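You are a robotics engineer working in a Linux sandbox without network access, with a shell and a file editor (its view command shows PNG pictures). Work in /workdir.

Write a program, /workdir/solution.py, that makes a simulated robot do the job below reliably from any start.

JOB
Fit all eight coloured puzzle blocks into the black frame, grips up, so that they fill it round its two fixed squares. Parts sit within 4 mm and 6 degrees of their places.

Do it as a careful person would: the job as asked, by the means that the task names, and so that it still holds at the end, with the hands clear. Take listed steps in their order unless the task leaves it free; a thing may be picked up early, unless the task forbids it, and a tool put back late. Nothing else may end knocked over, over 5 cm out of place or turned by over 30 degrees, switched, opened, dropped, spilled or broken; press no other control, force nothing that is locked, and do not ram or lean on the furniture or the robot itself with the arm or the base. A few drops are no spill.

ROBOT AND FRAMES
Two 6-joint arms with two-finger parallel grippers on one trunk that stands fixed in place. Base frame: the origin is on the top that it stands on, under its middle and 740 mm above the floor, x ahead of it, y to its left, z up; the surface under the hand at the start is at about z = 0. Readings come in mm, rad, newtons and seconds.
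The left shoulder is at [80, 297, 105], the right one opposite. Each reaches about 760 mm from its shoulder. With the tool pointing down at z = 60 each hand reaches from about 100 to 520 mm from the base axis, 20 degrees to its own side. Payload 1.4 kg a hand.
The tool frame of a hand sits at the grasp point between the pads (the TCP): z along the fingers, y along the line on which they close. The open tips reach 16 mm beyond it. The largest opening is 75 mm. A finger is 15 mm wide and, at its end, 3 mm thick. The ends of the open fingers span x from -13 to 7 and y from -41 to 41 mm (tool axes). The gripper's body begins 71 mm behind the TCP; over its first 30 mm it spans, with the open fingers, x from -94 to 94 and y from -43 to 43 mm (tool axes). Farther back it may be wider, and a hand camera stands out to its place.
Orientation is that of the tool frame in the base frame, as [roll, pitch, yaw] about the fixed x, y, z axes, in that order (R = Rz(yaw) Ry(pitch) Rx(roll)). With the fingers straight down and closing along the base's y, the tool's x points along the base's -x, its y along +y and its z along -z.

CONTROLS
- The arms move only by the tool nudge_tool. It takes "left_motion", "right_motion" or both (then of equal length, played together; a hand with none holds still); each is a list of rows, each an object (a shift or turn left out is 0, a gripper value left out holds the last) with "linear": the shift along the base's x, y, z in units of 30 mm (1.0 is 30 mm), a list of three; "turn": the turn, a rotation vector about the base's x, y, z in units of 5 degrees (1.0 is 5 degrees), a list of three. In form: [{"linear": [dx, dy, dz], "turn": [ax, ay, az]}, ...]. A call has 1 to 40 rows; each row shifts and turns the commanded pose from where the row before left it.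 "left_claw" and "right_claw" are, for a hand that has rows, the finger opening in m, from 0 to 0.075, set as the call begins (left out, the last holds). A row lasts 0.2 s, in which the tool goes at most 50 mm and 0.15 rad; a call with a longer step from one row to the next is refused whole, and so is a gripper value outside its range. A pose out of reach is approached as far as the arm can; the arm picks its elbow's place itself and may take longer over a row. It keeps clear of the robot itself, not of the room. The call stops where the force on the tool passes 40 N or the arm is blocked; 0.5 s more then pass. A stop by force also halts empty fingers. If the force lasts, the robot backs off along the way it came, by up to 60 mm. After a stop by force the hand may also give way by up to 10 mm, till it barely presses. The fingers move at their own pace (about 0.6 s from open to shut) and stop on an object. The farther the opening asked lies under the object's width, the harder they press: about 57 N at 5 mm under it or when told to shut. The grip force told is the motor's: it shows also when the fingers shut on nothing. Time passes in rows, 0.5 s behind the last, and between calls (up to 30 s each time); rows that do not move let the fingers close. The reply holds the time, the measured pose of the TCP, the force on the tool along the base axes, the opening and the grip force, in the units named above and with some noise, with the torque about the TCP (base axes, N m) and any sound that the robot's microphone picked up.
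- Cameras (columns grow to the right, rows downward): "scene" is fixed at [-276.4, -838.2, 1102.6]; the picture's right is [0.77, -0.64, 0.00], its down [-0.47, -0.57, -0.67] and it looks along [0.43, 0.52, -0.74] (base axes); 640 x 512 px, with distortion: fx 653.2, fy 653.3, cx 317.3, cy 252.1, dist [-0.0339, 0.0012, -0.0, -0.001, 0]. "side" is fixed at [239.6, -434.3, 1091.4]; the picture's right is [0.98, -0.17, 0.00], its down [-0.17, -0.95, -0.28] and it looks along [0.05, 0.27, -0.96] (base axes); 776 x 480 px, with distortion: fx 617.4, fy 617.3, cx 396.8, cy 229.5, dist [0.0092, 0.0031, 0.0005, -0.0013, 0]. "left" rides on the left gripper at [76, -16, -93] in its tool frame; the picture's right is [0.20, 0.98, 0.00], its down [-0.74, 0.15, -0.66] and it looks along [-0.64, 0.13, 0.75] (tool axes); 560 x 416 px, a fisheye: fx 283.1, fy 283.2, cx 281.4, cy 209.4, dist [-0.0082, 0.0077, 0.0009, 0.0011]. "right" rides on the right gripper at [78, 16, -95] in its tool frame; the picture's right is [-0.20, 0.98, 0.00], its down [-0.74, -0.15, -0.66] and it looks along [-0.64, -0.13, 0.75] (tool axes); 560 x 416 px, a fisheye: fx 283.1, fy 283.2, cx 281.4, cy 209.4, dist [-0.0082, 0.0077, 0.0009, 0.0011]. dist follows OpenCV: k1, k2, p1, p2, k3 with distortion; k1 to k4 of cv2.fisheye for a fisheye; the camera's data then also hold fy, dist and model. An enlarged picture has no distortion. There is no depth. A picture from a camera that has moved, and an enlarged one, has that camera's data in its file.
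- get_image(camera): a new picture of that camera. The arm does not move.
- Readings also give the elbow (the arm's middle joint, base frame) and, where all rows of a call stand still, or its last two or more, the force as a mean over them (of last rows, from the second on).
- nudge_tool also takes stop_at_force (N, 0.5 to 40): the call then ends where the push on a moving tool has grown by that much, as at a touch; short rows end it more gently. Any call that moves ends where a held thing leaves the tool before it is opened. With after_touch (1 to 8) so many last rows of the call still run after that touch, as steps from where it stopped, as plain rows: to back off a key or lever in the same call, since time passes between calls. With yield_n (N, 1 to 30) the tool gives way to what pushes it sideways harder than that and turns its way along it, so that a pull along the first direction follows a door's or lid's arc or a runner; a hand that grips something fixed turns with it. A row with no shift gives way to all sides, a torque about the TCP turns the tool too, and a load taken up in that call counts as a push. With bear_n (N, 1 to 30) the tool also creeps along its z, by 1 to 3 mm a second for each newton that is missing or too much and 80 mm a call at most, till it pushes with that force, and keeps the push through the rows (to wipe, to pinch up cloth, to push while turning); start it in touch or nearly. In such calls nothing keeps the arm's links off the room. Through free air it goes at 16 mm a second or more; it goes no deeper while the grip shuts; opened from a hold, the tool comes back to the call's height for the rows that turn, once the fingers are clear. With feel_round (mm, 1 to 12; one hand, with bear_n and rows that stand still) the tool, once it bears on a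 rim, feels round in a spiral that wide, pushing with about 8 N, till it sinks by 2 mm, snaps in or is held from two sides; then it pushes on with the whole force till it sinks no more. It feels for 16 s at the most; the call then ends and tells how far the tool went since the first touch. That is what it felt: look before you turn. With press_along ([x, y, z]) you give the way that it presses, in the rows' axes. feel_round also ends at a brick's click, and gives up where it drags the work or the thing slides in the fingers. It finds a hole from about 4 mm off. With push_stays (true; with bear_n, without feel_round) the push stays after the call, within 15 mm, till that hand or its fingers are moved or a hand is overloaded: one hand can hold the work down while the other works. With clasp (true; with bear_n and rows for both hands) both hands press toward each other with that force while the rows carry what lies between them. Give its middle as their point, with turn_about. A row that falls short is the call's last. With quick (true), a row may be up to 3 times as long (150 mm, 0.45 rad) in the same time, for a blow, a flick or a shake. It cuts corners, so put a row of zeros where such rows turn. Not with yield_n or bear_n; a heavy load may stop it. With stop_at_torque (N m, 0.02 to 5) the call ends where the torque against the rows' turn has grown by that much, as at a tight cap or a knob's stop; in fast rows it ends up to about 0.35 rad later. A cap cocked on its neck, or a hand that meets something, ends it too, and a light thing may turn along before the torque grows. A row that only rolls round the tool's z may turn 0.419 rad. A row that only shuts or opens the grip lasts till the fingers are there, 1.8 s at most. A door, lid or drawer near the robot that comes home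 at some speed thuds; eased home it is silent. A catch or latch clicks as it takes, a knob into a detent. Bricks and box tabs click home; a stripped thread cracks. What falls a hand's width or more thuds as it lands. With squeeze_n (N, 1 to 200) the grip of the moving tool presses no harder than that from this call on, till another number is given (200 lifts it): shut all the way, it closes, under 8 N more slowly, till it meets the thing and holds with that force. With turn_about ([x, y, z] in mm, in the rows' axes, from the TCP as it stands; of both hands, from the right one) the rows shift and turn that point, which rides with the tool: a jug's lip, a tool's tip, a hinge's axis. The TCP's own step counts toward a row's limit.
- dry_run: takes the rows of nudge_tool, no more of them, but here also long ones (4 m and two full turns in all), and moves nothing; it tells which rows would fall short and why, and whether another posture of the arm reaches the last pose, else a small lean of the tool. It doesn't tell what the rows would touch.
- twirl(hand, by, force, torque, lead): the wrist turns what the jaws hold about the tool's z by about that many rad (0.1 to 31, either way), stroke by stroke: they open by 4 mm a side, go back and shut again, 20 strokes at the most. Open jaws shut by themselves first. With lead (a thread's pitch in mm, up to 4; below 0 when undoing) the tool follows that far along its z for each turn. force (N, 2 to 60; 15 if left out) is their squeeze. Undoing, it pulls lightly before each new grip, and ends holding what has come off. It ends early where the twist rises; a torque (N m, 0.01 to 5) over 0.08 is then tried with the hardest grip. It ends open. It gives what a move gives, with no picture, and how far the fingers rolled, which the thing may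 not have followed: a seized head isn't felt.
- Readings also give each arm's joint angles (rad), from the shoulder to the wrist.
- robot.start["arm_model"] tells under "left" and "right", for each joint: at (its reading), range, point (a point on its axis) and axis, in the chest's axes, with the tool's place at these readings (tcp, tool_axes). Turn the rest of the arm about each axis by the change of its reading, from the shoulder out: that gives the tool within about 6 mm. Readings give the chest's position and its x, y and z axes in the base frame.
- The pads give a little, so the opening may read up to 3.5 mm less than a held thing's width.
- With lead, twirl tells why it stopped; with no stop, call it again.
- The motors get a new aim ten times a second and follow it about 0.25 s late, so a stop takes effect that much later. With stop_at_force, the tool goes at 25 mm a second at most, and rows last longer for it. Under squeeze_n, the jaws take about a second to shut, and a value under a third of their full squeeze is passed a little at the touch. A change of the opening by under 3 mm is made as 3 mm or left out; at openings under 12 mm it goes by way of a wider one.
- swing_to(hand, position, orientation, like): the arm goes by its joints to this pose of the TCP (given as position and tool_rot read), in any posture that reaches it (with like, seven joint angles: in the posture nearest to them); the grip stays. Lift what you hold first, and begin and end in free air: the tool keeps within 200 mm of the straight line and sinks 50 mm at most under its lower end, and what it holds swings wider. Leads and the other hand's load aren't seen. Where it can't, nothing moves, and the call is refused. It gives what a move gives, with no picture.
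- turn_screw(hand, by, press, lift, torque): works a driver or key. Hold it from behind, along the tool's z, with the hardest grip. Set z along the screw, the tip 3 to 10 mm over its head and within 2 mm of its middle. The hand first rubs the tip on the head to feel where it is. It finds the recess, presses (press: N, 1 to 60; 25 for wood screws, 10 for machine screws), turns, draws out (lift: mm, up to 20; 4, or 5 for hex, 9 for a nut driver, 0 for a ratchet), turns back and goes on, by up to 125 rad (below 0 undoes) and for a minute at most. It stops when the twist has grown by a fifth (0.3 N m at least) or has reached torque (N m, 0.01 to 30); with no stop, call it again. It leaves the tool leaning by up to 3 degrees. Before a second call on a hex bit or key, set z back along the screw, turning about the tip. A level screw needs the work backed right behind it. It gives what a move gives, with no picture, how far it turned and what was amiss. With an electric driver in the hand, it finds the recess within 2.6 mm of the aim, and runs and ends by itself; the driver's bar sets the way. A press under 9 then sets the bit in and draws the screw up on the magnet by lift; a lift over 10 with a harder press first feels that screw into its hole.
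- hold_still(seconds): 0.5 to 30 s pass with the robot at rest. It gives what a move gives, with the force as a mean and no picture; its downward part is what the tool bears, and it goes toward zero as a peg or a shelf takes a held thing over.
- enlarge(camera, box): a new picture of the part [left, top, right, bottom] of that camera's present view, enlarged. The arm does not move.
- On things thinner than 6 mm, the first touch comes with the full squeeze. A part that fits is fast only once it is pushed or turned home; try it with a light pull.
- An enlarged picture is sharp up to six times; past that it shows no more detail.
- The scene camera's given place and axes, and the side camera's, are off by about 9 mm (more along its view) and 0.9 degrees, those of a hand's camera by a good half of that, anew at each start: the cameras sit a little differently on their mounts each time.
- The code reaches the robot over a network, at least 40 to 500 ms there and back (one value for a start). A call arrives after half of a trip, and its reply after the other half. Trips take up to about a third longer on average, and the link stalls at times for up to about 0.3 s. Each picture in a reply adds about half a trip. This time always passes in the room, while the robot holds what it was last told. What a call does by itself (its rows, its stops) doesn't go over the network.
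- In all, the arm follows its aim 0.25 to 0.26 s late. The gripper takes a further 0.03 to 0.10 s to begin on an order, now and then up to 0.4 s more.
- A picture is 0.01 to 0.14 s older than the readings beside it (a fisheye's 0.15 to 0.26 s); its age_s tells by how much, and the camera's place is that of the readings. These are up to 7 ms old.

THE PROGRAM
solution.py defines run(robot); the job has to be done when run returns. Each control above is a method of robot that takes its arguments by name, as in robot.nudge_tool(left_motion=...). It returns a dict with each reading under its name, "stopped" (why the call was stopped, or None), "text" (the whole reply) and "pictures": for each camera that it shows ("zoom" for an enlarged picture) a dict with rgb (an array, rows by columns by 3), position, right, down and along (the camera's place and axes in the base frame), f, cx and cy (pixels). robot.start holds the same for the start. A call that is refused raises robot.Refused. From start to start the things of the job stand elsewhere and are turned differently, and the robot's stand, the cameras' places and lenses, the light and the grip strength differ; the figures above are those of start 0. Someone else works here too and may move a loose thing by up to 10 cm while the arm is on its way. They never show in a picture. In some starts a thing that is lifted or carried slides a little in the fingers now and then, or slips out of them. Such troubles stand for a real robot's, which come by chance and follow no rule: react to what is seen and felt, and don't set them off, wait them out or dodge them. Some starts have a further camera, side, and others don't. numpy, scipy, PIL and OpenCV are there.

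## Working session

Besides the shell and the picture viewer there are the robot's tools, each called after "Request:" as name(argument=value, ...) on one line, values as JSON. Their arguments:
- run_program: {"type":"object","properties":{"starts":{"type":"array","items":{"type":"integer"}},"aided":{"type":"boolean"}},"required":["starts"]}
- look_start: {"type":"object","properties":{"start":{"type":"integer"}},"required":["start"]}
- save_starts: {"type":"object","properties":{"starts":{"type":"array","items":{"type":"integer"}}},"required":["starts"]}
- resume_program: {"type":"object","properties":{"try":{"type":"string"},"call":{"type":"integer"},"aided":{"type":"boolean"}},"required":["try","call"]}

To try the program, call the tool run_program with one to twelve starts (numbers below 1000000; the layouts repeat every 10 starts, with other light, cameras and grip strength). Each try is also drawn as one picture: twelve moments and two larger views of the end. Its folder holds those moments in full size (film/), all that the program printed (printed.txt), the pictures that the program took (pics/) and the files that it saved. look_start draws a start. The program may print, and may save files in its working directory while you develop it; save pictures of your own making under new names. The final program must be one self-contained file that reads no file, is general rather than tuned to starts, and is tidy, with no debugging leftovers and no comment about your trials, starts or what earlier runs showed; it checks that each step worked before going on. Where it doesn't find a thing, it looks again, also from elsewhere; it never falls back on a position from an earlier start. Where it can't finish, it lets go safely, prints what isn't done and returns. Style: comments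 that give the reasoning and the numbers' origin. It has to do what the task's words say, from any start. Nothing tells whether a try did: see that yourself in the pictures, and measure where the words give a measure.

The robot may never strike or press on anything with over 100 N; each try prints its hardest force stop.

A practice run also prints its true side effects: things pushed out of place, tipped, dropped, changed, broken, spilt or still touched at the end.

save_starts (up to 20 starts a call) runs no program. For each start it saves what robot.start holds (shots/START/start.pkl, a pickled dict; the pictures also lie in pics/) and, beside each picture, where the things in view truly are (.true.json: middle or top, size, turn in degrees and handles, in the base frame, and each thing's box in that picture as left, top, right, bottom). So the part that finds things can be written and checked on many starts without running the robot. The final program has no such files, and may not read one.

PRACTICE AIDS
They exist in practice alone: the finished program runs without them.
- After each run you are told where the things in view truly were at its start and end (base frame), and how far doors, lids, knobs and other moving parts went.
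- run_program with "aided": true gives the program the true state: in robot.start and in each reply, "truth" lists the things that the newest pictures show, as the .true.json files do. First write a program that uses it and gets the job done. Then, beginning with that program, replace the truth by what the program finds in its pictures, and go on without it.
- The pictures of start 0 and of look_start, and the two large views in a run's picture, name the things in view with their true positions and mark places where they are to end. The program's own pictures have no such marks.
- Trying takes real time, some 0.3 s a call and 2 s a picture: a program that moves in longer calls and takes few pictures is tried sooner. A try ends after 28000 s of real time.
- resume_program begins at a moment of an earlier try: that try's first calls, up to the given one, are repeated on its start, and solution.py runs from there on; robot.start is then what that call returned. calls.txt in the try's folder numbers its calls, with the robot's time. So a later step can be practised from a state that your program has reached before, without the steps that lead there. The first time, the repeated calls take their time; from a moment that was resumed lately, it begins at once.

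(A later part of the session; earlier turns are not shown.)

```bash
cd /workdir && cat src/d_arm.py src/e_eye.py src/f_plan.py
```

```text
# ---------------------------------------------------------------- the arm
# The joints, from 0 to 5: base, shoulder, elbow, and the wrist's pitch, yaw and roll.
ELBOW = 0.45  # the elbow is straight at 0.24, and near there the robot no longer follows the rows
# How far each joint trails its aim, measured by turning it slowly to and fro. At the tool that is up to 10 mm.
FRICTION = np.array([5.5, 24, 16, 15, 12, 14.5]) / 1000


class Kinematics:
    """The six turning joints of one arm, from robot.start["arm_model"]."""

    def __init__(self, start, side):
        model, chest = start["arm_model"][side], np.array(start["chest position"])
        self.used = [i for i, (low, high) in enumerate(model["range"]) if high > low]
        self.zero = np.array(model["at"])[self.used]
        self.low, self.high = np.array(model["range"])[self.used].T
        self.low[2] = ELBOW
        self.points = np.array(model["point"])[self.used] + chest
        self.axes = unit(np.array(model["axis"])[self.used])
        self.tool = pose(np.array(model["tcp"]) + chest)
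        self.tool[:3, :3] = Rotation.from_matrix(np.array(model["tool_axes"]).T).as_matrix()

    def chain(self, joints):
        """The tool's pose, and each joint's point and axis."""
        T, points, axes = np.eye(4), np.zeros((6, 3)), np.zeros((6, 3))
        for i, angle in enumerate(joints - self.zero):
            points[i], axes[i] = T[:3, :3] @ self.points[i] + T[:3, 3], T[:3, :3] @ self.axes[i]
            step = pose(turn=self.axes[i] * angle)
            step[:3, 3] = self.points[i] - step[:3, :3] @ self.points[i]
            T = T @ step
        return T @ self.tool, points, axes

    def forward(self, joints):
        return self.chain(joints)[0]

    def solve(self, goal, joints, margin=0.0):
        """Joint angles for a pose, starting from the given ones, and the miss that is left.

        A damped Newton iteration, in which a turn counts as the shift it gives 200 mm away."""
        lever, last = np.array([1, 1, 1, 200, 200, 200]), np.inf
        low, high = self.low + margin, self.high - margin
        for _ in range(40):
            T, points, axes = self.chain(joints)
            miss = lever * np.r_[goal[:3, 3] - T[:3, 3], cv2.Rodrigues(goal[:3, :3] @ T[:3, :3].T)[0].ravel()]
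            size = np.linalg.norm(miss)
            if size < 0.005 or abs(last - size) < 0.002 * size:
                break
            J = np.r_[np.cross(axes, T[:3, 3] - points).T, axes.T] * lever[:, None]
            for _ in range(2):
                step = np.linalg.solve(J.T @ J + 20 * np.eye(6), J.T @ miss)
                J[:, np.where(step < 0, joints <= low, joints >= high)] = 0  # do without a joint at its end
            joints = np.clip(joints + step / max(1, np.abs(step).max() / 0.5), low, high)
            last = size
        return joints, size

    def posture(self, goal):
        """Joint angles for a pose with some travel to spare in every joint, or None."""
        seed = np.array([self.bearing(goal[:3, 3]), 0.5, 1.3, 1.3, np.pi / 2, 0.0])  # elbow up, fingers down
        joints, miss = self.solve(goal, seed, margin=0.07)
        return joints if miss < 0.5 else None

    def fine_turns(self, goal, point, joints):
        """The turns of shoulder and wrist that give a point of the tool its place at a pose, and the tool its yaw."""
        turns, chosen = np.zeros(6), [1, 3, 4, 5]
        for _ in range(3):
            T, points, axes = self.chain(joints + turns)
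            J = np.r_[np.cross(axes, moved(T, point) - points).T, axes.T[2:]]
            miss = np.r_[moved(goal, point) - moved(T, point), turn_of(goal @ inverse(T))[2]]
            turns[chosen] += np.linalg.lstsq(J[:, chosen], miss, rcond=None)[0]
        return turns

    def bearing(self, point):
        """With the radius and the height, a point's place round the axis of the arm's base."""
        return np.arctan2(*(point - self.points[0])[1::-1])

    def radius(self, point):
        return np.hypot(*(point - self.points[0])[:2])

    def at(self, radius, bearing, z):
        return np.array([*(self.points[0, :2] + radius * np.array([np.cos(bearing), np.sin(bearing)])), z])

    def tipped(self, tool, height):
        """The pose to which the shoulder joint alone lifts the tool by about that height."""
        bearing = self.bearing(tool[:3, 3])
        pivot = self.at(self.radius(self.points[1]), bearing, self.points[1, 2])
        turn = np.array([np.sin(bearing), -np.cos(bearing), 0]) * height / np.hypot(*(tool[:3, 3] - pivot)[:2])
        return pose(pivot, turn) @ pose(-pivot) @ tool

    def raised(self, tool, height):
        """A pose that much higher: straight up near the base; far out the reach would not last for that."""
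        return pose(height * UP) @ tool if self.radius(tool[:3, 3]) < 340 else self.tipped(tool, height)


def row(shift, turn):
    """A row as the robot takes it, in units of 30 mm and 5 degrees."""
    return {"linear": (shift / 30).tolist(), "turn": (np.degrees(turn) / 5).tolist()}


class Stopped(Exception):
    """The robot ended a move early."""


class Arm:
    """Moves one arm by its joints. Friction leaves each joint short of its aim, so the aims lead by as much."""

    def __init__(self, robot, side):
        self.robot, self.side = robot, side
        self.model = Kinematics(robot.start, side)
        self.read(robot.start)
        self.aim = self.joints  # the commanded posture, which no reading tells

    def read(self, reply):
        side = self.side
        self.tool = pose(reply[side + "_position"])
        self.tool[:3, :3] = Rotation.from_euler("xyz", reply[side + "_tool_rot"]).as_matrix()
        # The pose is told more finely than the joint angles are.
        self.angles = list(reply[side + "_joint angles"])
        self.joints = self.model.solve(self.tool, np.array(self.angles)[self.model.used])[0]
        self.opening = reply[side + "_grip_width"]

    def friction(self, joints):
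        """How far the joints trail in a posture: more, the farther shoulder and wrist hold their weight out."""
        tool = self.model.forward(joints)
        lever = self.model.radius(moved(tool, -70 * UP))
        return FRICTION * [1, 0.1 + lever / 465, 1, 1 + 0.6 * np.hypot(*tool[:2, 2]), 1, 1]

    def anchor(self):
        """Rows only shift the commanded pose; a swing to where the tool stands sets it outright."""
        aim = self.joints
        with contextlib.suppress(self.robot.Refused):
            self.read(self.robot.swing_to(hand=self.side, position=self.tool[:3, 3].tolist(), like=self.angles,
                                          orientation=Rotation.from_matrix(self.tool[:3, :3]).as_euler("xyz").tolist()))
            self.aim = aim

    def would_reach(self, goal):
        """Asks the robot whether it would go to a pose; it keeps clear of its own base and trunk."""
        now = self.model.forward(self.aim)
        rows = [row(goal[:3, 3] - now[:3, 3], turn_of(goal @ inverse(now)))]
        text = self.robot.dry_run(**{self.side + "_motion": rows})["text"]
        note("      dry", self.model.radius(goal[:3, 3]), np.degrees(self.model.bearing(goal[:3, 3])), self.model.posture(goal), text)
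        return "no clear posture reaches the last pose" not in text

    def play(self, aims, opening=None):
        """Runs through joint aims, a row each, or several where one would be too long."""
        rows, poses = [], [self.model.forward(joints) for joints in (self.aim, *aims)]
        for a, b in zip(poses, poses[1:]):
            shift, turn = b[:3, 3] - a[:3, 3], turn_of(b @ inverse(a))
            # The robot takes 50 mm and 0.15 rad a row, and 40 rows a call.
            count = int(max(np.linalg.norm(shift) / 45, np.linalg.norm(turn) / 0.14)) + 1
            rows += [row(shift / count, turn / count)] * count
        claw = {} if opening is None else {self.side + "_claw": opening / 1000}
        for first in range(0, len(rows), 40):
            reply = self.robot.nudge_tool(**{self.side + "_motion": rows[first:first + 40]}, **claw)
            self.read(reply)
            if reply["stopped"]:
                self.aim = self.joints
                raise Stopped(reply["stopped"])
        self.aim = aims[-1]

    def follow(self, path, opening=None, lead=None):
        """Takes the joints themselves along a path of postures and leaves them at rest."""
        path = np.array(path)
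        way = np.sign(np.diff(path, axis=0, prepend=[self.joints])) * (np.abs(path - self.joints).max(0) > 0.001)
        leads = way * ([self.friction(joints) for joints in path] if lead is None else lead)
        aims = np.clip(path + leads, self.model.low, self.model.high)
        # The slack is taken up first, so that all joints set off together, and given back last, so that none creeps.
        self.play([self.joints + 0.7 * leads[0], *aims, aims[-1], aims[-1], path[-1]], opening)

    def line(self, goal, pace):
        """Postures to a pose, about `pace` mm apart; the tool swings round the shoulder and eases in and out."""
        model = self.model
        last = model.posture(goal)
        last = model.solve(goal, self.joints, margin=0.05)[0] if last is None else last
        ends = [(model.radius(p), model.bearing(p), p[2]) for p in (self.tool[:3, 3], model.forward(last)[:3, 3])]
        length = max(np.linalg.norm(goal[:3, 3] - self.tool[:3, 3]), 250 * np.abs(last - self.joints).max())
        path = []
        for share in (1 - np.cos(np.linspace(0, np.pi, int(1.2 * length / pace) + 4)[1:-1])) / 2:
            joints = self.joints + share * (last - self.joints)
            between = model.forward(joints)
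            between[:3, 3] = model.at(*np.average(ends, 0, [1 - share, share]))
            fitted, miss = model.solve(between, joints, margin=0.03)
            path.append(fitted if miss < 1 else joints)
        return path + [last]

    def go(self, goal, opening=None, pace=25):
        """A move through free air. Where it falls short by more than friction explains, the aim is set anew."""
        self.follow(self.line(goal, pace), opening)
        note("      go", (self.aim - self.joints) * 1000, six(inverse(goal) @ self.tool) * [1, 1, 1, 57, 57, 57])
        if np.abs(self.aim - self.joints).max() > 0.025:
            self.anchor()

    def inch(self, goal, point, lower=True):
        """Works a point of the tool to its place at a nearby pose, 4 mm at a time. Tells whether it got there.

        Base and elbow stick the worst, so they rest. The wrist sets place and yaw, and the shoulder the
        height; without `lower` the wrist only makes ready for that. A joint that falls short is led
        farther the next time, up to a push of about 5 N."""
        friction, lever = self.friction(self.joints), self.model.radius(self.tool[:3, 3])
        # A turn is not made that is worth under 1 mm in height, or 0.3 mm across.
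        lead, least = 0.8 * friction, [1, 1.0 / lever if lower else 1, 1, 0.0015, 0.0018, 0.004]
        for _ in range(12):
            turns = self.model.fine_turns(goal, point, self.joints)
            turns *= np.abs(turns) > least
            note("      inch", turns * 1000, lead * 1000)
            if not turns.any():
                return True
            turns /= max(1, abs(turns[1]) * lever / 4, np.abs(turns).max() / 0.03)
            target = self.joints + turns
            self.follow(np.linspace(self.joints, target, 3 + int(np.abs(turns).max() / 0.008))[1:], lead=lead)
            short = np.sign(turns) * (target - self.joints)
            blocked = (lead >= friction + 0.012) & (short > 0.7 * np.abs(turns))
            if blocked[1] or (blocked.any() and not turns[1]):
                break
            lead = np.clip(lead + 1.2 * short, 0.5 * friction, friction + 0.012)
        return False

    def grip(self, opening):
        """Moves the fingers while the joints rest, for a second: they take 0.6 s, and may begin 0.4 s late."""
        self.play([self.joints] * 5, opening)


# ---------------------------------------------------------------- the hand's camera
# The fingers in the tool's frame, as the hand's camera shows them; y counts from the pad outward.
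TIP_X, TIP_Y, TIP_Z = 5.5, 1.5, 16.0  # the middle of a fingertip's edge toward the camera
# Cuts through a finger: z, x of its back, y of its inner and outer face.
FINGER = [(16, -5.5, 0, 2.8), (0, -20, 0, 5.3), (-13, -30, 0.7, 7.4), (-33, -45, 2, 15.8),
          (-54, -60, 3.5, 24.5), (-66, -66, 4, 24.5)]
LENS_RIM = 0.97  # so far off its axis, the fisheye's picture turns black


class Eye:
    """The camera on a hand. Its pictures come placed by the arm's reading, with the hand masked out."""

    def __init__(self, robot, arm):
        self.robot, self.arm = robot, arm
        self.lens = View(robot.start["pictures"][arm.side])
        self.mount = inverse(arm.tool) @ self.lens.pose

    def look(self, points=None, margin=8):
        """The whole picture, or an enlarged one of the given points."""
        camera = self.arm.tool @ self.mount
        if points is None:
            view = View(self.robot.get_image(camera=self.arm.side)["pictures"][self.arm.side])
            pixels = np.moveaxis(np.indices(view.size), 0, -1).transpose(1, 0, 2)
            view.masked[np.linalg.norm((pixels - view.centre) / view.focal, axis=2) > LENS_RIM] = 1
        else:
            pixels = self.lens.project(moved(inverse(camera), np.reshape(points, (-1, 3))))
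            low = np.clip(pixels.min(0) - margin, 0, self.lens.size - 60)
            high = np.clip(pixels.max(0) + margin, low + 60, self.lens.size)
            box = [int(x) for x in (*low, *high)]
            view = View(self.robot.enlarge(camera=self.arm.side, box=box)["pictures"]["zoom"])
        view.pose = camera
        self.mask(view)
        return view

    def mask(self, view):
        """Blanks out the fingers and the gripper's body, whose edges would be taken for the parts'."""
        half, spare, pieces = self.arm.opening / 2, 0.9, []
        for side in (-1, 1):
            cuts = [[(x, side * (half + y), z + spare) for x in (back - spare, TIP_X + spare)
                     for y in (inner - spare, outer + spare)] for z, back, inner, outer in FINGER]
            pieces += [a + b for a, b in zip(cuts, cuts[1:])]
        pieces += [list(itertools.product((-60, 9), (y, y + 10), (-61, -110))) for y in range(-60, 60, 10)]
        for piece in pieces:
            points = moved(inverse(self.mount), piece)
            points[:, 2] = np.maximum(points[:, 2], 8)
            cv2.fillConvexPoly(view.masked, cv2.convexHull(np.int32(view.project(points) * 4)), 1, shift=2)

    def fingertips(self, view, top):
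        """The pixels of slim dark tips, in a band of the fingers' front plane that ends at z = top."""
        grain, half = 0.1, self.arm.opening / 2 + 35
        y, z = np.meshgrid(np.arange(-half, half, grain), np.arange(top, top - 40, -grain))
        pixels = view.project(moved(inverse(self.mount), np.dstack([np.full_like(y, TIP_X), y, z])))
        light = sample(cv2.GaussianBlur(view.rgb.max(2), (0, 0), 0.6), pixels)
        labels = cv2.connectedComponents(np.uint8(light < np.mean(np.percentile(light, [1, 60]))))[1]
        seen = []
        # A finger enters the band from the hand's side and touches none of its other borders.
        for label in set(labels[-1]) - {0, *labels[0], *labels[:, 0], *labels[:, -1]}:
            rows, columns = np.nonzero(labels == label)
            depth = (rows - rows.min()) * grain
            if depth.max() > 12 and np.ptp(columns[depth < 4]) * grain < 9:
                column = round(columns[depth < 1.5].mean())
                seen.append((column, pixels[rows.min(), column]))
        return np.array([pixel for _, pixel in sorted(seen, key=lambda tip: tip[0])])

    def calibrate(self):
        """Shifts the camera's mount till the fingertips are where it sees them. Needs a light ground.

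        The mount is some 5 mm off along each axis; the slanted view doubles that along the fingers."""
        half = self.arm.opening / 2 + TIP_Y
        tips = np.array([[TIP_X, -half, TIP_Z], [TIP_X, half, TIP_Z]])
        view = self.look(moved(self.arm.tool, list(itertools.product([TIP_X], (-half - 25, half + 25), (-25, 70)))))

        def misses(shift, seen):
            return (view.project(moved(inverse(self.mount), tips - shift)) - seen).ravel()
        for top in TIP_Z + 14 + np.array([0, 18, -18, 36, -36]):
            seen = self.fingertips(view, top)
            if len(seen) == 2:
                found = least_squares(misses, np.zeros(3), args=(seen,))
                if np.abs(found.fun).max() < 2.5 and np.linalg.norm(found.x) < 35:
                    self.mount = pose(found.x) @ self.mount
                    return True
        return False


# ---------------------------------------------------------------- the puzzle
def turned(cells, quarters):
    for _ in range(quarters % 4):
        cells = [(-y, x) for x, y in cells]
    return cells


def exact_cover(free, names):
    """For each block its grip's cell, quarter turns and cells, so that together they fill the free cells."""
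    if not names:
        return None if free else {}
    first = min(free)
    for name, quarters in itertools.product(names, range(4)):
        shape = turned(SHAPES[name], quarters)
        x, y = np.subtract(first, min(shape))
        cells = {(x + dx, y + dy) for dx, dy in shape}
        rest = exact_cover(free - cells, [n for n in names if n != name]) if cells <= free else None
        if rest is not None:
            return {name: ((x, y), quarters, cells), **rest}
    return None


class Puzzle:
    """The places of the blocks in the frame, and the room that is left between them."""

    def __init__(self, fixed, cover):
        self.solid = frame_solid(fixed)
        self.places = {name: pose([*cell_centre(cell), 0], quarters * np.pi / 2 * UP)
                       for name, (cell, quarters, _) in cover.items()}
        self.middles = {name: cell_centre(list(cells)).mean(0) for name, (_, _, cells) in cover.items()}
        owners = {cell: name for name, (_, _, cells) in cover.items() for cell in cells}
        # One row for each end of each cell side on a block's outline: the block, its neighbour, where, which way.
        self.joins = [(name, owners.get((x + dx, y + dy)),
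                       cell_centre((x + dx / 2 + end * dy, y + dy / 2 + end * dx)), (dx, dy))
                      for (x, y), name in owners.items() for dx, dy in ((1, 0), (0, 1), (-1, 0), (0, -1))
                      for end in (-0.47, 0.47) if owners.get((x + dx, y + dy)) != name]

    def offset(self, name, at):
        """How far a block is from its place: x and y of its middle, and its turn."""
        shift, middle = at @ inverse(self.places[name]), np.r_[self.middles[name], 0]
        return np.r_[(moved(shift, middle) - middle)[:2], yaw_of(shift)]

    def shifted(self, name, offset, z):
        """A block's level pose at an offset from its place, and at a height over the floor."""
        middle = np.r_[self.middles[name], 0]
        return pose(middle + [*offset[:2], z], offset[2] * UP) @ pose(-middle) @ self.places[name]

    def gaps(self, offsets):
        """The gap in mm at each join, for the given offsets of all blocks."""
        def shift(name, point):
            if name is None:
                return np.zeros(2)
            (x, y), offset = point - self.middles[name], offsets[name]
            return offset[:2] + offset[2] * np.array([-y, x])
        return np.array([2 * GAP + (shift(other, point) - shift(name, point)) @ way
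                         for name, other, point, way in self.joins])

    def best_offset(self, name, placed):
        """The offset that leaves the most room for this block and for those still to come.

        Each gap costs more as it narrows, by a factor of e for each GAP; a turn counts at a radius of 30 mm."""
        known = {other: self.offset(other, at) for other, at in placed.items() if other != name}
        free = [other for other in self.places if other not in known]
        scale = np.tile([1, 1, 1 / 30], len(free))

        def gaps(x):
            return self.gaps({**known, **dict(zip(free, (x * scale).reshape(-1, 3)))})
        base = gaps(0 * scale)
        slopes = np.array([gaps(x) - base for x in np.eye(len(scale))]).T
        x = least_squares(lambda x: np.exp(np.minimum(-(base + slopes @ x) / (2 * GAP), 20)), 0 * scale).x
        return (x * scale).reshape(-1, 3)[free.index(name)]


# ---------------------------------------------------------------- holding a block
PAD = np.array([-1.0, 0.0, 9.5])  # the middle of the pads' last 13 mm, in the tool's frame


def pointing(place, heading, lean):
    """A tool pose with the fingers down, leaning toward the heading; the camera trails them."""
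    return pose(place, heading * UP) @ pose(turn=(0, np.pi - lean, 0))


def hold_pose(heading, lean):
    """The tool's pose in the frame of a block whose grip it holds.

    The tips stay 5 mm over the block's top (2 mm at a lean); lying on it, they would drag it along as they open.
    A hand that has to lean far is short of reach, and takes the grip up to 4 mm less deep."""
    return pointing((TOP + 11.5) * UP, heading, lean) @ pose(-PAD - 4 * ramp(lean, 0.7, 0.95) * UP)
```

```bash
cd /workdir && sed -n 1,290p src/g_job.py
```

```text
# ---------------------------------------------------------------- the job
WIDE, AJAR = 75, 32  # the fingers' opening to look between them, and to pass over a grip with 10 mm a side
EMPTY, TOO_WIDE = 8, 18.3  # a grip reads 9 to 17.8 between the pads, flat or by its corners; a block's body is 19.2
HOVER, POISED = 35, 7  # the hand's heights over a hold: well clear of the grip, and with the tips beside its top
CARRY = 52  # over the board: a carried block's underside clears the grips in the frame by 18 mm
GATE = THICK - 2  # over the frame's floor: here a sinking block's chamfers have passed those round its hole
SEATED = 3.0  # no corner of a seated block is farther from its place; that is within the job's 4 mm and 6 degrees
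LOOKOUT = 150  # the hand's height for looking round, with the fingertips well above what lies on the table
# How far a pose may be off along and about its axes. The readings' error changes with the posture, so it is
# the length of the move since the last look that counts.
FAR = [8, 8, 8, 0.03, 0.03, 0.03]  # after a long move of the arm
NEAR = [3, 3, 3, 0.007, 0.007, 0.01]  # after a short one
GRIPPED = [2, 2, 2, 0.01, 0.01, 0.02]  # after the fingers have shut on it, or let it go
STEADY = [0.3, 0.3, 0.3, 0.003, 0.003, 0.003]  # while they hold it
SLID = [6, 6, 6, 0.2, 0.2, 0.2]  # after it has slid in them
RESTING = [0.3, 0.3, 0.02, 0.0005, 0.0005, 0.008]  # while it lies in the frame, where others may nudge it


class Setback(Exception):
    """A step did not work; the block has to be looked for afresh."""


class Job:
    """All poses in the base frame are as the arm's readings place them, so they hold only near where they were seen."""

    def __init__(self, robot):
        self.robot = robot
        self.arm, self.idle = Arm(robot, "right"), Arm(robot, "left")
        self.model = self.arm.model
        self.eye = Eye(robot, self.arm)
        self.site = self.puzzle = None  # the frame's pose and its layout
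        self.table = self.model.at(280, 0.3, 0), 500  # the middle and radius of what the arm can reach of the table
        self.loose, self.placed = {}, {}  # blocks' poses: in the base frame, and in the frame's
        self.held = None  # the held block's pose in the tool's frame
        self.missed = {name: [] for name in BLOCKS}  # the tool's poses with which a block was not taken
        self.tries = dict.fromkeys(BLOCKS, 0)
        self.doubt = False  # whether the placed blocks have to be looked over
        self.troubles = Setback, Stopped, robot.Refused

    # ------------------------------------------------------------ looking
    def viewpoint(self, point, turn=0.0):
        """A pose from which the camera sees a point beyond or between the fingertips."""
        radius, bearing = self.model.radius(point), self.model.bearing(point)
        # The farther the point, the more the hand has to stay back and lean out.
        for lean, back in ((0, 0), (10, 20), (20, 45), (30, 70), (35, 100), (40, 140), (40, 220), (40, 300)):
            place = self.model.at(max(radius - back, 150), bearing, LOOKOUT)
            goal = pointing(place, bearing + turn, np.radians(lean))
            if self.strain(goal) < 0.4:
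                return goal
        raise Setback("it is out of reach")

    def rounds(self):
        """Poses from which the hand's camera sees all that the arm can reach."""
        for radius, bearings in ((330, (15, -20, 50, -55)), (170, (-20, 30, 70))):
            for bearing in np.radians(bearings):
                yield pointing(self.model.at(radius, bearing, LOOKOUT + 20), bearing, 0.2)

    def travel(self, goal):
        self.arm.go(goal, WIDE if self.held is None else None)

    def overviews(self):
        yield View(self.robot.get_image(camera="scene")["pictures"]["scene"])
        for goal in self.rounds():
            self.travel(goal)
            yield self.eye.look()

    def hints(self, solid, last):
        """Places to look for a part: where it was last seen, then what one overview after another suggests."""
        if last is not None:
            yield last
        for view in self.overviews():
            body = search(view, solid, *self.table)
            if body and body.score > 0.5 and self.model.radius(body.at[:3, 3]) < 780:
                yield body.at

    def notice(self, view, centre, radius):
        """Notes where a picture plainly shows loose blocks."""
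        for name, solid in BLOCKS.items():
            body = None if name in self.placed else search(view, solid, centre, radius)
            if body and body.score > 0.7:
                self.loose[name] = body.at

    def close_look(self, solid, at, spread, twists=(0,)):
        """Fits a part, known to a few mm, in an enlarged picture. Returns its pose, or None."""
        starts = [at @ pose(turn=twist * UP) for twist in twists]
        view = self.eye.look([moved(start, solid.corners) for start in starts], margin=10 + 2 * spread[0])
        fits = [fit(view, solid, start, spread, distance) for start in starts for distance in (0, 2 * spread[0])]
        if max(body.support for body in fits) < 0.7:
            fits.append(fit(view, solid, at, SLID, 15))
        body = max(fits, key=lambda body: body.support)
        note("close", view, [body], None)
        return body.at if body.support > 0.5 and body.seen > 20 else None

    def inspections(self, solid, last):
        """Goes to look at each place where a part may be, from several sides, and gives the poses it finds."""
        for hint in self.hints(solid, last):
            for turn in (0, 0.8, -0.8):
                self.travel(self.viewpoint(hint[:3, 3], turn))
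                view = self.eye.look()
                self.notice(view, hint[:3, 3], 300)
                body = search(view, solid, hint[:3, 3], 200)  # someone may have moved it by 100 mm
                note("inspect %.2f" % (body.score if body else 0), view, [body] if body else [], None)
                if body and body.score > 0.5:
                    hint = body.at
                    at = self.close_look(solid, hint, FAR)
                    if at is not None:
                        yield at
                elif turn:
                    break

    def prepare(self):
        """Lifts both hands clear of what lies on the table, and finds where the hand's camera sits."""
        if self.idle.tool[2, 3] < LOOKOUT:
            self.idle.go(pose((LOOKOUT + 20 - self.idle.tool[2, 3]) * UP) @ self.idle.tool, pace=8)
        for goal in [pose((LOOKOUT - self.arm.tool[2, 3]) * UP) @ self.arm.tool, *self.rounds()]:
            self.arm.go(goal, 50)  # at this opening both tips fit in one sharp picture
            self.arm.grip(50)
            if self.eye.calibrate():
                self.notice(View(self.robot.start["pictures"]["scene"]), *self.table)
                return
        raise Setback("the hand's camera does not show the fingertips")

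    def find_frame(self):
        """Finds the frame; the first time also its two fixed squares, and so where each block belongs."""
        bare = frame_solid([])
        grid = list(itertools.product(range(COLUMNS), range(ROWS)))
        tops = np.c_[cell_centre(grid), np.full(len(grid), RIM)]
        for at in self.inspections(bare, self.site):
            if self.puzzle:  # without its squares it looks the same from either end
                self.site = at @ pose(turn=np.pi * UP * (at[:3, 0] @ self.site[:3, 0] < 0))
                return
            view = self.eye.look(moved(at, bare.corners))
            pixels = view.project(moved(inverse(view.pose) @ at, tops))
            dark = sample(cv2.blur(view.likeness("frame"), (9, 9)), pixels[None])[0] * view.shows(pixels)
            first, second, third = np.argsort(-dark)[:3]
            fixed = [grid[first], grid[second]]
            cover = dark[second] > dark[third] + 0.25 and exact_cover(set(grid) - set(fixed), list(SHAPES))
            note("squares", fixed, np.sort(dark)[-4:])
            if cover:
                self.site, self.puzzle = at, Puzzle(fixed, cover)
                return
        if not self.puzzle:  # later on, blocks may hide it; the board's stops hold it where it was
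            raise Setback("the frame with its two fixed squares is not to be seen")

    def find(self, name):
        for at in self.inspections(BLOCKS[name], self.loose.get(name)):
            self.loose[name] = at
            return at
        self.loose.pop(name, None)
        raise Setback("it is not to be seen")

    # ------------------------------------------------------------ choosing a hold
    def strain(self, tool):
        """How awkward a pose is: near the end of a joint, stretched, or cramped. Infinite out of reach."""
        # The robot keeps the camera about 90 mm from the axis of the arm's base, which is 100 mm high.
        camera = (tool @ self.eye.mount)[:3, 3]
        room = np.hypot(self.model.radius(camera), max(camera[2] - 100, 0))
        joints = self.model.posture(tool) if room > 95 else None
        if joints is None:
            return np.inf
        # Within these bounds the roll, the elbow and the pitch have travel left for any correction.
        excess = [abs(joints[5]) - 1.6, 0.95 - joints[2], 2 * (joints[3] - 1.35), (115 - room) / 40]
        return np.maximum(excess, 0).sum()

    def misgiving(self, name, tool):
        """Counts the tries with much the same pose of the tool in which a block was not taken."""
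        apart = [six(inverse(tool) @ other) * [1, 1, 1, 100, 100, 100] for other in self.missed[name]]
        return sum(np.linalg.norm(step) < 30 for step in apart)

    def from_frame(self, points):
        """The least distance, seen from above, from some points to the frame."""
        out = np.abs(moved(inverse(self.site), points)[:, :2]) - self.puzzle.solid.boxes.max((0, 1))[:2]
        return np.linalg.norm(np.maximum(out, 0), axis=1).min()

    def clearance(self, name, points):
        """The same to the frame and to other blocks."""
        points = np.reshape(points, (-1, 3))
        least = self.from_frame(points)
        for other, at in self.loose.items():
            if other != name:
                cells = moved(at, cell_points(other))
                least = min(least, np.linalg.norm(points[:, None, :2] - cells[:, :2], axis=2).min() - 0.7 * CELL)
        return least

    def camera_is_clear(self, name, block, hold):
        """A hand that leans far carries its camera low. The camera's case reaches 18 mm from its lens."""
        camera = (block @ hold @ self.eye.mount)[:3, 3]
        # A block that lies flat shows what is level better than the arm's readings do.
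        level = block if tilt_of(block) < 0.12 else pose(block[:3, 3])
        beside_board = (np.abs(moved(inverse(self.site), block[:3, 3])[:2]) > BOARD).any()
        height = moved(inverse(level), camera)[2] - 18 - BOARD_Z * beside_board
        return height > TALL + 15 or (height > 4 and self.clearance(name, camera) > 35)

    def direct_hold(self, name, block):
        """The best hold with which a block can be taken and then put in its place, or None."""
        place, best, cheapest = self.site @ self.puzzle.places[name], None, 1.5
        middle = cell_points(name).mean(0) / CELL
        # The camera's view is already 41 degrees off the fingers; with more lean it would see the hole too flat.
        for lean, quarters in itertools.product(np.radians([0, 6, 12, 18]), range(4)):
            hold = hold_pose(quarters * np.pi / 2, lean)
            # The fingers hide what lies beyond them, so the block's bulk is best toward the camera.
            cost = 2 * lean - 0.2 * middle @ hold[:3, 0] + self.misgiving(name, block @ hold)
            for at in (block, place):
                cost += self.strain(at @ hold) if cost < cheapest else np.inf
            if cost < cheapest and self.camera_is_clear(name, block, hold) and self.arm.would_reach(block @ hold):
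                best, cheapest = hold, cost
        return best

    def rough_hold(self, name, block):
        """The best hold with which a block can be taken at all, if need be by its grip's corners."""
        best, cheapest = None, np.inf
        twists = np.radians([0, -12, 12, -24, 24, -35, 35, 45])
        leans = np.radians([*range(0, 40, 4), *range(40, 70, 2), -8, -16, -24, -32])  # far out, each degree counts
        for twist, lean, quarters in itertools.product(twists, leans, range(4)):
            hold, cost = hold_pose(quarters * np.pi / 2 + twist, lean), abs(lean) + abs(twist)
            if cost < cheapest and self.camera_is_clear(name, block, hold):
                cost += 2 * self.strain(block @ hold) + 0.5 * self.misgiving(name, block @ hold)
                if cost < cheapest and self.arm.would_reach(block @ hold):
                    best, cheapest = hold, cost
        if best is None:
            raise Setback("it is out of reach")
        note("rough", six(best) * [1, 1, 1, 57, 57, 57], np.degrees(np.pi - tilt_of(best)), self.model.posture(block @ best))
        return best

    def choose_hold(self, name, block):
        """A hold for the block, and whether it will do for putting it in its place."""
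        hold = self.direct_hold(name, block)
        return (self.rough_hold(name, block), False) if hold is None else (hold, True)

    def free_spot(self, name):
        """The tool's pose for setting the held block down on the board, where a better hold can be had."""
        here = (self.arm.tool @ self.held)[:3, 3]
        (end, side), yaws = BOARD.astype(int) // 20 * 20 - [40, 60], np.radians(range(0, 360, 15))
        # A block that hangs too far askew is set down as if it hung straight; it then tips flat.
        for hold in (inverse(self.held), hold_pose(yaw_of(inverse(self.held) @ pointing(0, 0, 0)), 0)):
            spots = []
            for x, y, yaw in itertools.product(range(-end, end + 1, 20), range(-side, side + 1, 20), yaws):
                at = self.site @ pose([x, y, BOARD_Z - FLOOR_Z], yaw * UP)
                # Wholly on the board, beside the frame, and where the fingers can point straight down.
                if abs(x) > 120 and 220 < self.model.radius(at[:3, 3]) < 440:
                    ahead = np.cos(yaw_of(at @ hold @ pointing(0, 0, 0)) - self.model.bearing(at[:3, 3]))
                    spots.append((np.linalg.norm(at[:3, 3] - here) - 60 * ahead, at))
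            spots.sort(key=lambda spot: spot[0])
            for room, (_, at) in itertools.product((50, 35, 22), spots):
                if (self.clearance(name, moved(at, cell_points(name))) > room and self.camera_is_clear(name, at, hold)
                        and self.strain(at @ hold) < 0.1 and self.direct_hold(name, at) is not None):
                    return at @ hold
        raise Setback("there is no free spot to set it down")

    # ------------------------------------------------------------ taking and setting down
    def close_in(self, name, block):
        """Brings the fingertips beside a block's grip, looking again after each move.

        Returns the block's pose, the hold, and whether that is a direct one."""
        arm, spread, height, hold = self.arm, FAR, HOVER, None
        for _ in range(6):
            if hold is None:
                hold, direct = self.choose_hold(name, block)
                aimed = block @ hold
                note("BLOCK", name, six(block), direct, np.degrees(np.pi - tilt_of(hold)), self.model.posture(block @ hold))
            arm.go(self.model.raised(block @ hold, height), AJAR, pace=20 if spread is FAR else 6)
            block = self.close_look(BLOCKS[name], block, spread)
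            if block is None:
                raise Setback("it is no longer where it was")
            self.loose[name], spread = block, NEAR
            off = np.abs(six(inverse(arm.tool) @ self.model.raised(block @ hold, height)))
            note("take", height, off * [1, 1, 1, 57, 57, 57])
            if height == POISED:
                if (off < [7, 5, 9, 0.06, 0.06, 0.06]).all():  # the wrist alone makes up for so much
                    self.missed[name].append(aimed)  # till the fingers have it
                    return block, hold, direct
            elif self.strain(block @ hold) > self.strain(aimed) + 0.05:
                hold = None  # at the edge of the reach, a few mm more call for another hold
            elif (off < [15, 12, 20, 0.15, 0.15, 0.15]).all():
                arm.anchor()
                height = POISED
        self.missed[name].append(aimed)
        raise Setback("the hand does not get over its grip")

    def take(self, name, block):
        """Takes a block by its grip and lifts it. Tells whether the hold is a direct one."""
        arm = self.arm
        block, hold, direct = self.close_in(name, block)
        arm.inch(block @ hold, PAD)
        note("at grip", six(inverse(block @ hold) @ arm.tool) * [1, 1, 1, 57, 57, 57])
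        if np.linalg.norm(moved(arm.tool, PAD) - moved(block @ hold, PAD)) > 4:  # a third of the grip
            raise Setback("the fingers do not get to its grip")
        held = inverse(arm.tool) @ block
```

```bash
cd /workdir && sed -n 290,545p src/g_job.py; cat debug.py ds.py
```

```text
        held = inverse(arm.tool) @ block
        arm.grip(0)
        note("gripped", arm.opening)
        if not EMPTY < arm.opening < TOO_WIDE:
            raise Setback("the fingers missed its grip")
        self.held = held
        self.missed[name].clear()
        arm.go(self.model.raised(arm.tool, CARRY), pace=10)
        self.check_hold(name)
        return direct

    def check_hold(self, name):
        """Measures how the block sits in the fingers; they may have turned it square to themselves."""
        twist = (yaw_of(inverse(self.held) @ pointing(0, 0, 0)) + np.pi / 4) % (np.pi / 2) - np.pi / 4
        shares = np.linspace(0, 1, 1 + int(abs(twist) / 0.15))
        at = self.close_look(BLOCKS[name], self.arm.tool @ self.held, GRIPPED, twist * shares)
        if at is None or self.arm.opening < EMPTY:
            raise Setback("it is not as it should be in the fingers")
        note("held", six(inverse(self.held) @ inverse(self.arm.tool) @ at) * [1, 1, 1, 57, 57, 57])
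        self.held = inverse(self.arm.tool) @ at

    def let_go(self, name):
        """Opens the fingers and lifts them off the grip."""
        self.loose[name] = self.arm.tool @ self.held
        self.held = None
        self.arm.grip(AJAR)
        self.arm.go(self.model.raised(self.arm.tool, 45), pace=10)

    def set_down(self, name):
        """Puts the held block on a free spot."""
        goal = self.free_spot(name)
        self.arm.go(self.model.raised(goal, CARRY))
        self.arm.go(self.model.tipped(goal, 25), pace=8)
        self.touch_down()
        self.let_go(name)

    def touch_down(self):
        """Lowers the held block till the arm's readings show that it follows no more."""
        for _ in range(12):
            if not self.arm.inch(self.model.tipped(self.arm.tool, -20), PAD):
                return
        raise Setback("it found nothing to stand on")

    # ------------------------------------------------------------ fitting
    def sight(self, name=None, spread=NEAR, margin=22):
        """Fits the frame, the placed blocks and the held one in one picture of a block's place, or of all places.

        The camera's own error then drops out of how the held block stands to its hole. Returns the placed blocks."""
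        arm = self.arm
        corners = moved(self.puzzle.places[name], BLOCKS[name].corners) if name else self.puzzle.solid.corners
        rim = np.array(list(itertools.product((-margin, margin), (-margin, margin), [0])))
        points = moved(self.site, corners.reshape(-1, 1, 3) + rim).reshape(-1, 3)
        fixed = [Body(self.puzzle.solid, np.eye(4)), *(Body(BLOCKS[other], at) for other, at in self.placed.items())]
        own = [] if self.held is None else [Body(BLOCKS[name], self.in_frame(), held=True)]
        for body in own:
            points = np.r_[points, moved(self.site @ body.at, body.solid.corners).reshape(-1, 3)]
        view = self.eye.look(points, margin=4)
        coarse, fine = reaches_for(view, points.mean(0), 2 * spread[0])
        camera = refine(view, fixed + own, coarse, inverse(self.site) @ view.pose, spread, coarse=True)
        for body in fixed[1:] + own:
            body.spread = STEADY if body.held else GRIPPED if name in (None, body.solid.name) else RESTING
        camera = refine(view, fixed + own, fine, camera, NEAR)
        # A block can be drawn to its neighbours' edges; one that fits badly is tried again from where it was expected.
        strays = [body for body in fixed[1:] + own if body.support < 0.7]
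        for body in strays:
            body.at, body.spread = body.expected, STEADY if body.held else RESTING
        if strays:
            camera = refine(view, fixed + own, fine[1:], camera, NEAR)
        note("sight", view, fixed + own, camera)
        if sum((body.support - 0.45) * body.seen for body in fixed) <= 0:  # a false fit meets under half of the edges
            raise Setback("the frame is not where it was expected")
        self.site = view.pose @ inverse(camera)
        self.placed.update({body.solid.name: body.at for body in fixed[1:] if body.support > 0.6})
        for body in own:
            if body.support > 0.65:
                self.held = inverse(arm.tool) @ self.site @ body.at
            elif body.at[2, 3] > GATE:  # lower down, its neighbours hide too much of it
                self.check_hold(name)
        return {body.solid.name: body for body in fixed[1:]}

    def in_frame(self):
        """The held block's pose in the frame."""
        return inverse(self.site) @ self.arm.tool @ self.held

    def aim_at(self, name, height):
        """The tool's pose that holds the block over the middle of the room left for it, and the block's middle."""
        at = self.puzzle.shifted(name, self.puzzle.best_offset(name, self.placed), height)
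        goal = self.site @ at @ inverse(self.held)
        in_reach = self.model.solve(goal, self.arm.joints, 0.04)[1] <= 2 or self.model.posture(goal) is not None
        if goal[2, 2] > -0.85 or not in_reach:  # leaning by over 30 degrees, the hand has no room between the grips
            raise Setback("it has turned too far in the fingers")
        return goal, moved(self.held, cell_points(name).mean(0))

    def line_up(self, name):
        """Holds the block 3 mm over its hole, so that the shoulder joint alone will sink it through the chamfers.

        They take up what is left: the lower one is 1.3 mm high, and the frame's lead-in as wide."""
        arm, far = self.arm, True
        for _ in range(6):
            if far:
                # Sinking tips the block; it starts tipped back, to be level when it is two thirds in.
                arm.go(self.model.tipped(self.aim_at(name, 4)[0], TOP - 1), pace=6)
            else:
                arm.inch(*self.aim_at(name, GATE), lower=False)
            self.sight(name)
            turns = np.abs(self.model.fine_turns(*self.aim_at(name, GATE), arm.joints))
            self.report("gate %s" % (turns * 1000), name)
            if (turns[3:] < [0.0025, 0.003, 0.009]).all():  # half a millimetre at the block's ends
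                return
            far = turns[3:5].max() > 0.03

    def sink(self, name):
        """Lowers the lined-up block to the frame's floor. Tells whether it got there."""
        self.arm.inch(*self.aim_at(name, GATE - 1))
        self.report("entered", name)
        if self.in_frame()[2, 3] < GATE + 1:
            self.arm.inch(*self.aim_at(name, -1))
        self.sight(name)
        self.report("floor", name)
        return moved(self.in_frame(), cell_points(name).mean(0))[2] < 2.5  # caught on an edge, it is 10 mm up

    def fit_in(self, name):
        """Carries the held block over the grips, lowers it between them, sinks it, and leaves it there."""
        self.arm.go(self.model.raised(self.aim_at(name, 0)[0], CARRY - 5))
        self.sight(name, FAR, margin=45)
        self.arm.anchor()
        self.arm.go(self.model.raised(self.aim_at(name, 0)[0], TALL + 5), pace=6)
        self.sight(name, margin=30)
        for _ in range(5):
            self.line_up(name)
            if self.sink(name):
                break
        else:
            self.doubt = True  # a neighbour may be out of its place
            raise Setback("it does not go in")
        at = self.in_frame()
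        self.let_go(name)
        self.count_in(name, at)
        self.check_seats(name)

    def distance_from_place(self, name, at):
        corners = BLOCKS[name].corners
        return np.abs(moved(at, corners) - moved(self.puzzle.places[name], corners)).max()

    def count_in(self, name, at):
        """Notes a block as placed. It lies flat on the floor, whatever its fit says."""
        self.loose.pop(name, None)
        self.tries[name] = 0
        self.placed[name] = self.puzzle.shifted(name, self.puzzle.offset(name, at), 0)

    def is_seated(self, body):
        return body.support > 0.6 and self.distance_from_place(body.solid.name, body.at) < SEATED

    def check_seats(self, name=None, spread=NEAR):
        """Looks whether a block, or each one, sits in its place; one that does not counts as loose again."""
        bodies, amiss = self.sight(name, spread, margin=50 if name else 5), []
        for other in [name] if name else bodies:
            body = bodies[other]
            if not self.is_seated(body):
                note("doubt", other, body.support, body.at[2, 3], np.degrees(tilt_of(body.at)))
                body = self.sight(other)[other]  # in a closer picture, more of its edges stand apart
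            note("seat", other, body.support, body.at[2, 3], np.degrees(tilt_of(body.at)), "|", *(f"{n[:3]} {self.puzzle.offset(n, T) * [1, 1, 57]}" for n, T in self.placed.items() if name or n == other))
            if self.is_seated(body):
                self.count_in(other, body.at)
            else:
                self.loose[other] = self.site @ self.placed.pop(other)
                amiss.append(other)
        if amiss:
            raise Setback(f"not seen in its place: {', '.join(amiss)}")

    # ------------------------------------------------------------ the whole job
    def advance(self, name):
        """Takes a block to its place or, where one hold cannot do that, to a spot from which one can."""
        block = self.find(name)
        if self.distance_from_place(name, inverse(self.site) @ block) < 20:
            # Near its place it may be seated after all, which only the frame in the same picture can tell.
            self.sight(name, FAR, margin=45)
            if self.distance_from_place(name, inverse(self.site) @ block) < SEATED:
                return self.count_in(name, inverse(self.site) @ block)
        if self.take(name, block):
            self.fit_in(name)
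        else:
            self.set_down(name)

    def back_off(self, name):
        """Lifts the hand clear after a setback. A block that is still in the fingers stays there."""
        arm = self.arm
        fallen = None if self.held is None else arm.tool @ self.held
        with contextlib.suppress(*self.troubles):
            arm.grip(0 if self.held is not None else max(arm.opening, AJAR))
            arm.go(self.model.raised(arm.tool, np.clip(100 - arm.tool[2, 3], 0, CARRY)), pace=10)
            arm.anchor()
        if self.held is not None and arm.opening < EMPTY:
            self.held, self.loose[name] = None, pose([*fallen[:2, 3], BOARD_Z])
            self.tries[name] = 0  # it goes first, as it may lie on top of others

    def give_up(self, name):
        """Leaves no block in the fingers, and the hand clear."""
        with contextlib.suppress(*self.troubles):
            if self.held is not None:
                self.set_down(name)
        with contextlib.suppress(*self.troubles):
            if self.held is not None:
                self.touch_down()
                self.let_go(name)
        self.back_off(name)

    def next_block(self, last):
        """What lies on the frame goes first; then the nearest, to clear the way.

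        A block gets three tries in a row, and that three times over."""
        def rank(name):
            place = self.loose[name][:3, 3] if name in self.loose else np.full(3, 1000)
            return self.tries[name] // 3, self.from_frame([place]) > 0, name != last, self.model.radius(place)
        waiting = [name for name in BLOCKS if name not in self.placed and self.tries[name] < 9]
        return min(waiting, key=rank, default=None)

    def work(self):
        """Goes on till all blocks are seen seated, or till the tries or the setbacks are used up."""
        name, ready, unsure, setbacks = None, False, True, 0
        while setbacks < 30:
            try:
                if not ready:
                    self.prepare()
                    ready = True
                if self.held is not None:
                    self.set_down(name)
                if unsure:
                    self.find_frame()
                    unsure = False
                name = self.next_block(name)
                if name and not self.doubt:
                    self.tries[name] += 1
                    self.advance(name)
                    continue
                self.doubt = False
                self.travel(self.viewpoint(self.site[:3, 3], turn=(0, 0.5, -0.5)[setbacks % 3]))
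                self.check_seats(spread=FAR)
                if not name:
                    break
            except self.troubles as trouble:
                print(f"Setback{f' with the {name} block' if name else ''}: {trouble}")
                self.back_off(name)
                unsure, setbacks = True, setbacks + 1
        else:
            self.give_up(name)
        left = [other for other in BLOCKS if other not in self.placed]
        print(f"Not done: {', '.join(left)} not in the frame." if left else "All eight blocks are in the frame.")


def run(robot):
    Job(robot).work()


import pickle, traceback, os, time
np.set_printoptions(precision=2,suppress=True,linewidth=190)
LOG=[]; NV=[0]; NOTES=[]
import builtins
def print(*a,**k):
    if 'injected' in str(a[0]): return
    NOTES.append(' '.join(map(str,a))+f'')
    if str(a[0]).startswith(('Setback','Not done','All eight','STOPPED','SOUND','ANCHOR')): builtins.print(' '.join(map(str,a))[:200],f'#{len(LOG)} [{NV[0]}]')
def overlay(view,bodies,camera=None,z=1.0,gamma=.7):
    camera=view.pose if camera is None else camera
    im=cv2.resize((255*(view.rgb/255)**gamma).astype(np.uint8),None,fx=z,fy=z,interpolation=cv2.INTER_CUBIC)
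    m=cv2.resize(view.masked,im.shape[1::-1],interpolation=cv2.INTER_NEAREST)
    cv2.drawContours(im,cv2.findContours(m,cv2.RETR_LIST,cv2.CHAIN_APPROX_NONE)[0],-1,(0,255,255),1)
    for b in bodies:
        i,px,n,rim=visible_edges(view,camera,b,bodies,0)
        for u,r in zip(px,rim): cv2.circle(im,tuple(int(round(x)) for x in (u+.5)*z-.5),1,(255,0,255) if r else (255,255,0),-1)
    return im
def note(*w):
    if len(w)>1 and isinstance(w[1],View):
        tag,v,B,cam=w; NV[0]+=1; os.makedirs('ov',exist_ok=True)
        cv2.imwrite(f'ov/{NV[0]:03d}.jpg',overlay(v,B,cam)[...,::-1])
        d={k:x for k,x in v.__dict__.items() if k!='maps'}; d['rgb']=cv2.imencode('.png',v.rgb.astype(np.uint8))[1]; d['masked']=cv2.imencode('.png',v.masked)[1]
        pickle.dump((tag,d,[(b.solid.name,b.at,b.expected,b.held,b.seen,b.support*b.seen) for b in B],cam),open(f'ov/{NV[0]:03d}.pkl','wb'))
        print(f'   [{NV[0]}]',tag,' '.join(f'{b.solid.name[:3]} {b.support:.2f}/{b.seen}' for b in B))
    else: print(*[f'{x:.2f}' if isinstance(x,float) else x for x in w],f'#{len(LOG)}')
class Logged:
    def __init__(s,robot): s.r=robot; s.start=robot.start; s.Refused=robot.Refused; s.n=0
    def __getattr__(s,n):
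        def f(**kw):
            r=getattr(s.r,n)(**kw); s.n+=1
            LOG.append((n,kw,{k:v for k,v in r.items() if k not in('pictures','text')}))
            if r.get('stopped'): print('STOPPED',s.n,r['stopped'])
            if 'sound' in r['text'].lower() or 'heard' in r['text'].lower(): print('SOUND',s.n,[l for l in r['text'].splitlines() if 'sound' in l.lower() or 'heard' in l.lower()])
            odd=[l[:250] for l in r['text'].splitlines() if not l.startswith(('left_','right','chest','t:','stopped'))]
            if odd and n in('nudge_tool','swing_to'): print('TEXT',s.n,odd)
            return r
        return f
_run=run
def run(robot):
    try: _run(Logged(robot))
    except Exception: traceback.print_exc(file=__import__('sys').stdout)
    finally: pickle.dump(LOG,open('log.pkl','wb')); open('notes.txt','w').write('\n'.join(NOTES))

def report(self, word, name):
    at, target = self.in_frame(), self.puzzle.best_offset(name, self.placed)
    note(word, name, (self.puzzle.offset(name, at) - target) * [1, 1, 57], "z", moved(at, np.r_[np.mean(SHAPES[name], 0) * CELL, 0])[2], "tilt", np.degrees(tilt_of(at)),
         "target", target * [1, 1, 57], self.puzzle.room(name, self.puzzle.shifted(name, target, 0), self.placed))

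Job.report=report

def room(self, name, at, placed):
    """The narrowest gap between a block and the frame or the placed blocks."""
    offsets = {other: np.zeros(3) for other in self.places}
    offsets.update({other: self.offset(other, T) for other, T in {**placed, name: at}.items()})
    counts = [own == name and (other is None or other in placed) for own, other, _, _ in self.joins]
    return self.gaps(offsets)[counts].min(initial=2 * GAP)

Puzzle.room=room
from dev import *
import re
def ovf(f):
    tag,d,B,cam=pickle.load(open(f,'rb'))
    v=View.__new__(View); v.__dict__.update(d); v.maps={}; v.rgb=cv2.imdecode(d['rgb'],-1).astype(np.float32); v.masked=cv2.imdecode(d['masked'],-1)
    return tag,v,B,cam
_fx={}
def solid_of(f,n):
    if n!='frame': return BLOCKS[n]
    d=f.split('/ov/')[0]
    if d not in _fx:
        m=re.findall(r'squares (\[.*?\])',open(d+('/notes.txt' if os.path.exists(d+'/notes.txt') else '/printed.txt')).read()); _fx[d]=frame_solid(eval(m[-1]) if m else [])
    return _fx[d]
def files(pat='runs/01[346]_start*'): return sorted(glob.glob(pat+'/ov/*.pkl'))
def short(f): return f[5:].replace('_start','/').replace('/ov/',':')[:-4]
```

```bash
cd /workdir && for s in 41 43 44 105; do echo == $s; grep -n "NEAR\|Setback\|Not done\|All eight\|STOPPED" runs/028_start$s/notes.txt | cut -c1-170; done
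```

```text
== 41
30:NEAR purple 114 -23 90
161:Setback with the purple block: the hand does not get over its grip
240:Setback with the purple block: it is no longer where it was
332:NEAR orange 148 -5 -51
464:NEAR blue 145 10 -64
565:NEAR red 183 77 81
670:NEAR white 147 -12 64
706:Setback with the white block: it is not to be seen
730:Setback with the white block: it is not to be seen
750:Setback with the white block: it is not to be seen
786:NEAR green 149 7 77
924:NEAR yellow 126 -25 65
1224:Setback with the yellow block: the hand does not get over its grip
1796:NEAR teal 141 -22 -36
1889:Setback with the white block: it is not to be seen
1909:Setback with the white block: it is not to be seen
1929:Setback with the white block: it is not to be seen
1949:Setback with the white block: it is not to be seen
1969:Setback with the white block: it is not to be seen
1989:Setback with the white block: it is not to be seen
2003:Not done: white not in the frame.
== 43
32:NEAR purple 204 75 -30
131:NEAR blue 144 34 -70
238:NEAR white 204 78 -25
273:Setback with the white block: it is not to be seen
300:Setback with the white block: it is not to be seen
333:Setback with the white block: it is not to be seen
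362:NEAR yellow 217 79 -55
516:NEAR teal 190 81 87
619:NEAR green 182 76 -76
807:NEAR orange 187 85 66
944:NEAR red 146 -28 81
1043:Setback with the white block: it is not to be seen
1062:Setback with the white block: it is not to be seen
1082:Setback with the white block: it is not to be seen
1098:Setback with the white block: it is not to be seen
1118:Setback with the white block: it is not to be seen
1142:Setback with the white block: it is not to be seen
1156:Not done: white not in the frame.
== 44
34:NEAR purple 244 77 -48
120:NEAR orange 176 83 55
215:NEAR red 145 -14 -34
216:STOPPED 185 stopped in row 28 (right hand): the held thing left the tool; the commanded pose is now the measured one
217:Setback with the red block: stopped in row 28 (right hand): the held thing left the tool; the commanded pose is now the measured one
306:NEAR white 122 35 77
342:Setback with the white block: it is not to be seen
354:Setback with the white block: it is not to be seen
366:Setback with the white block: it is not to be seen
395:NEAR green 145 34 -80
537:NEAR yellow 186 80 52
679:NEAR blue 118 8 -50
774:Setback with the teal block: the fingers do not get to its grip
865:NEAR teal 211 76 71
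948:Setback with the white block: it is not to be seen
965:Setback with the white block: it is not to be seen
982:Setback with the white block: it is not to be seen
994:Setback with the white block: it is not to be seen
1006:Setback with the white block: it is not to be seen
1018:Setback with the white block: it is not to be seen
1032:Not done: white not in the frame.
== 105
103:Setback with the orange block: it is no longer where it was
125:Setback with the orange block: the fingers do not get to its grip
166:Setback with the orange block: the hand does not get over its grip
168:STOPPED 159 stopped in row 4 (right hand): the arm was blocked (arm near the robot's body); the commanded pose is now the measured one
170:Setback with the orange block: stopped in row 4 (right hand): the arm was blocked (arm near the robot's body); the commanded pose is now the measured one
218:NEAR purple 129 12 -76
461:NEAR red 128 -21 -52
624:NEAR green 188 80 -33
785:NEAR blue 162 82 -51
938:NEAR yellow 137 23 -47
1174:NEAR white 127 21 -89
1502:NEAR teal 121 -22 88
1744:STOPPED 1031 stopped in row 33 (right hand): the arm was blocked (forearm on the robot's body); the commanded pose is now the measured one
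1746:Setback with the orange block: stopped in row 33 (right hand): the arm was blocked (forearm on the robot's body); the commanded pose is now the measured one
1799:Setback with the orange block: the hand does not get over its grip
1917:NEAR orange 147 60 -60
2036:All eight blocks are in the frame.
```

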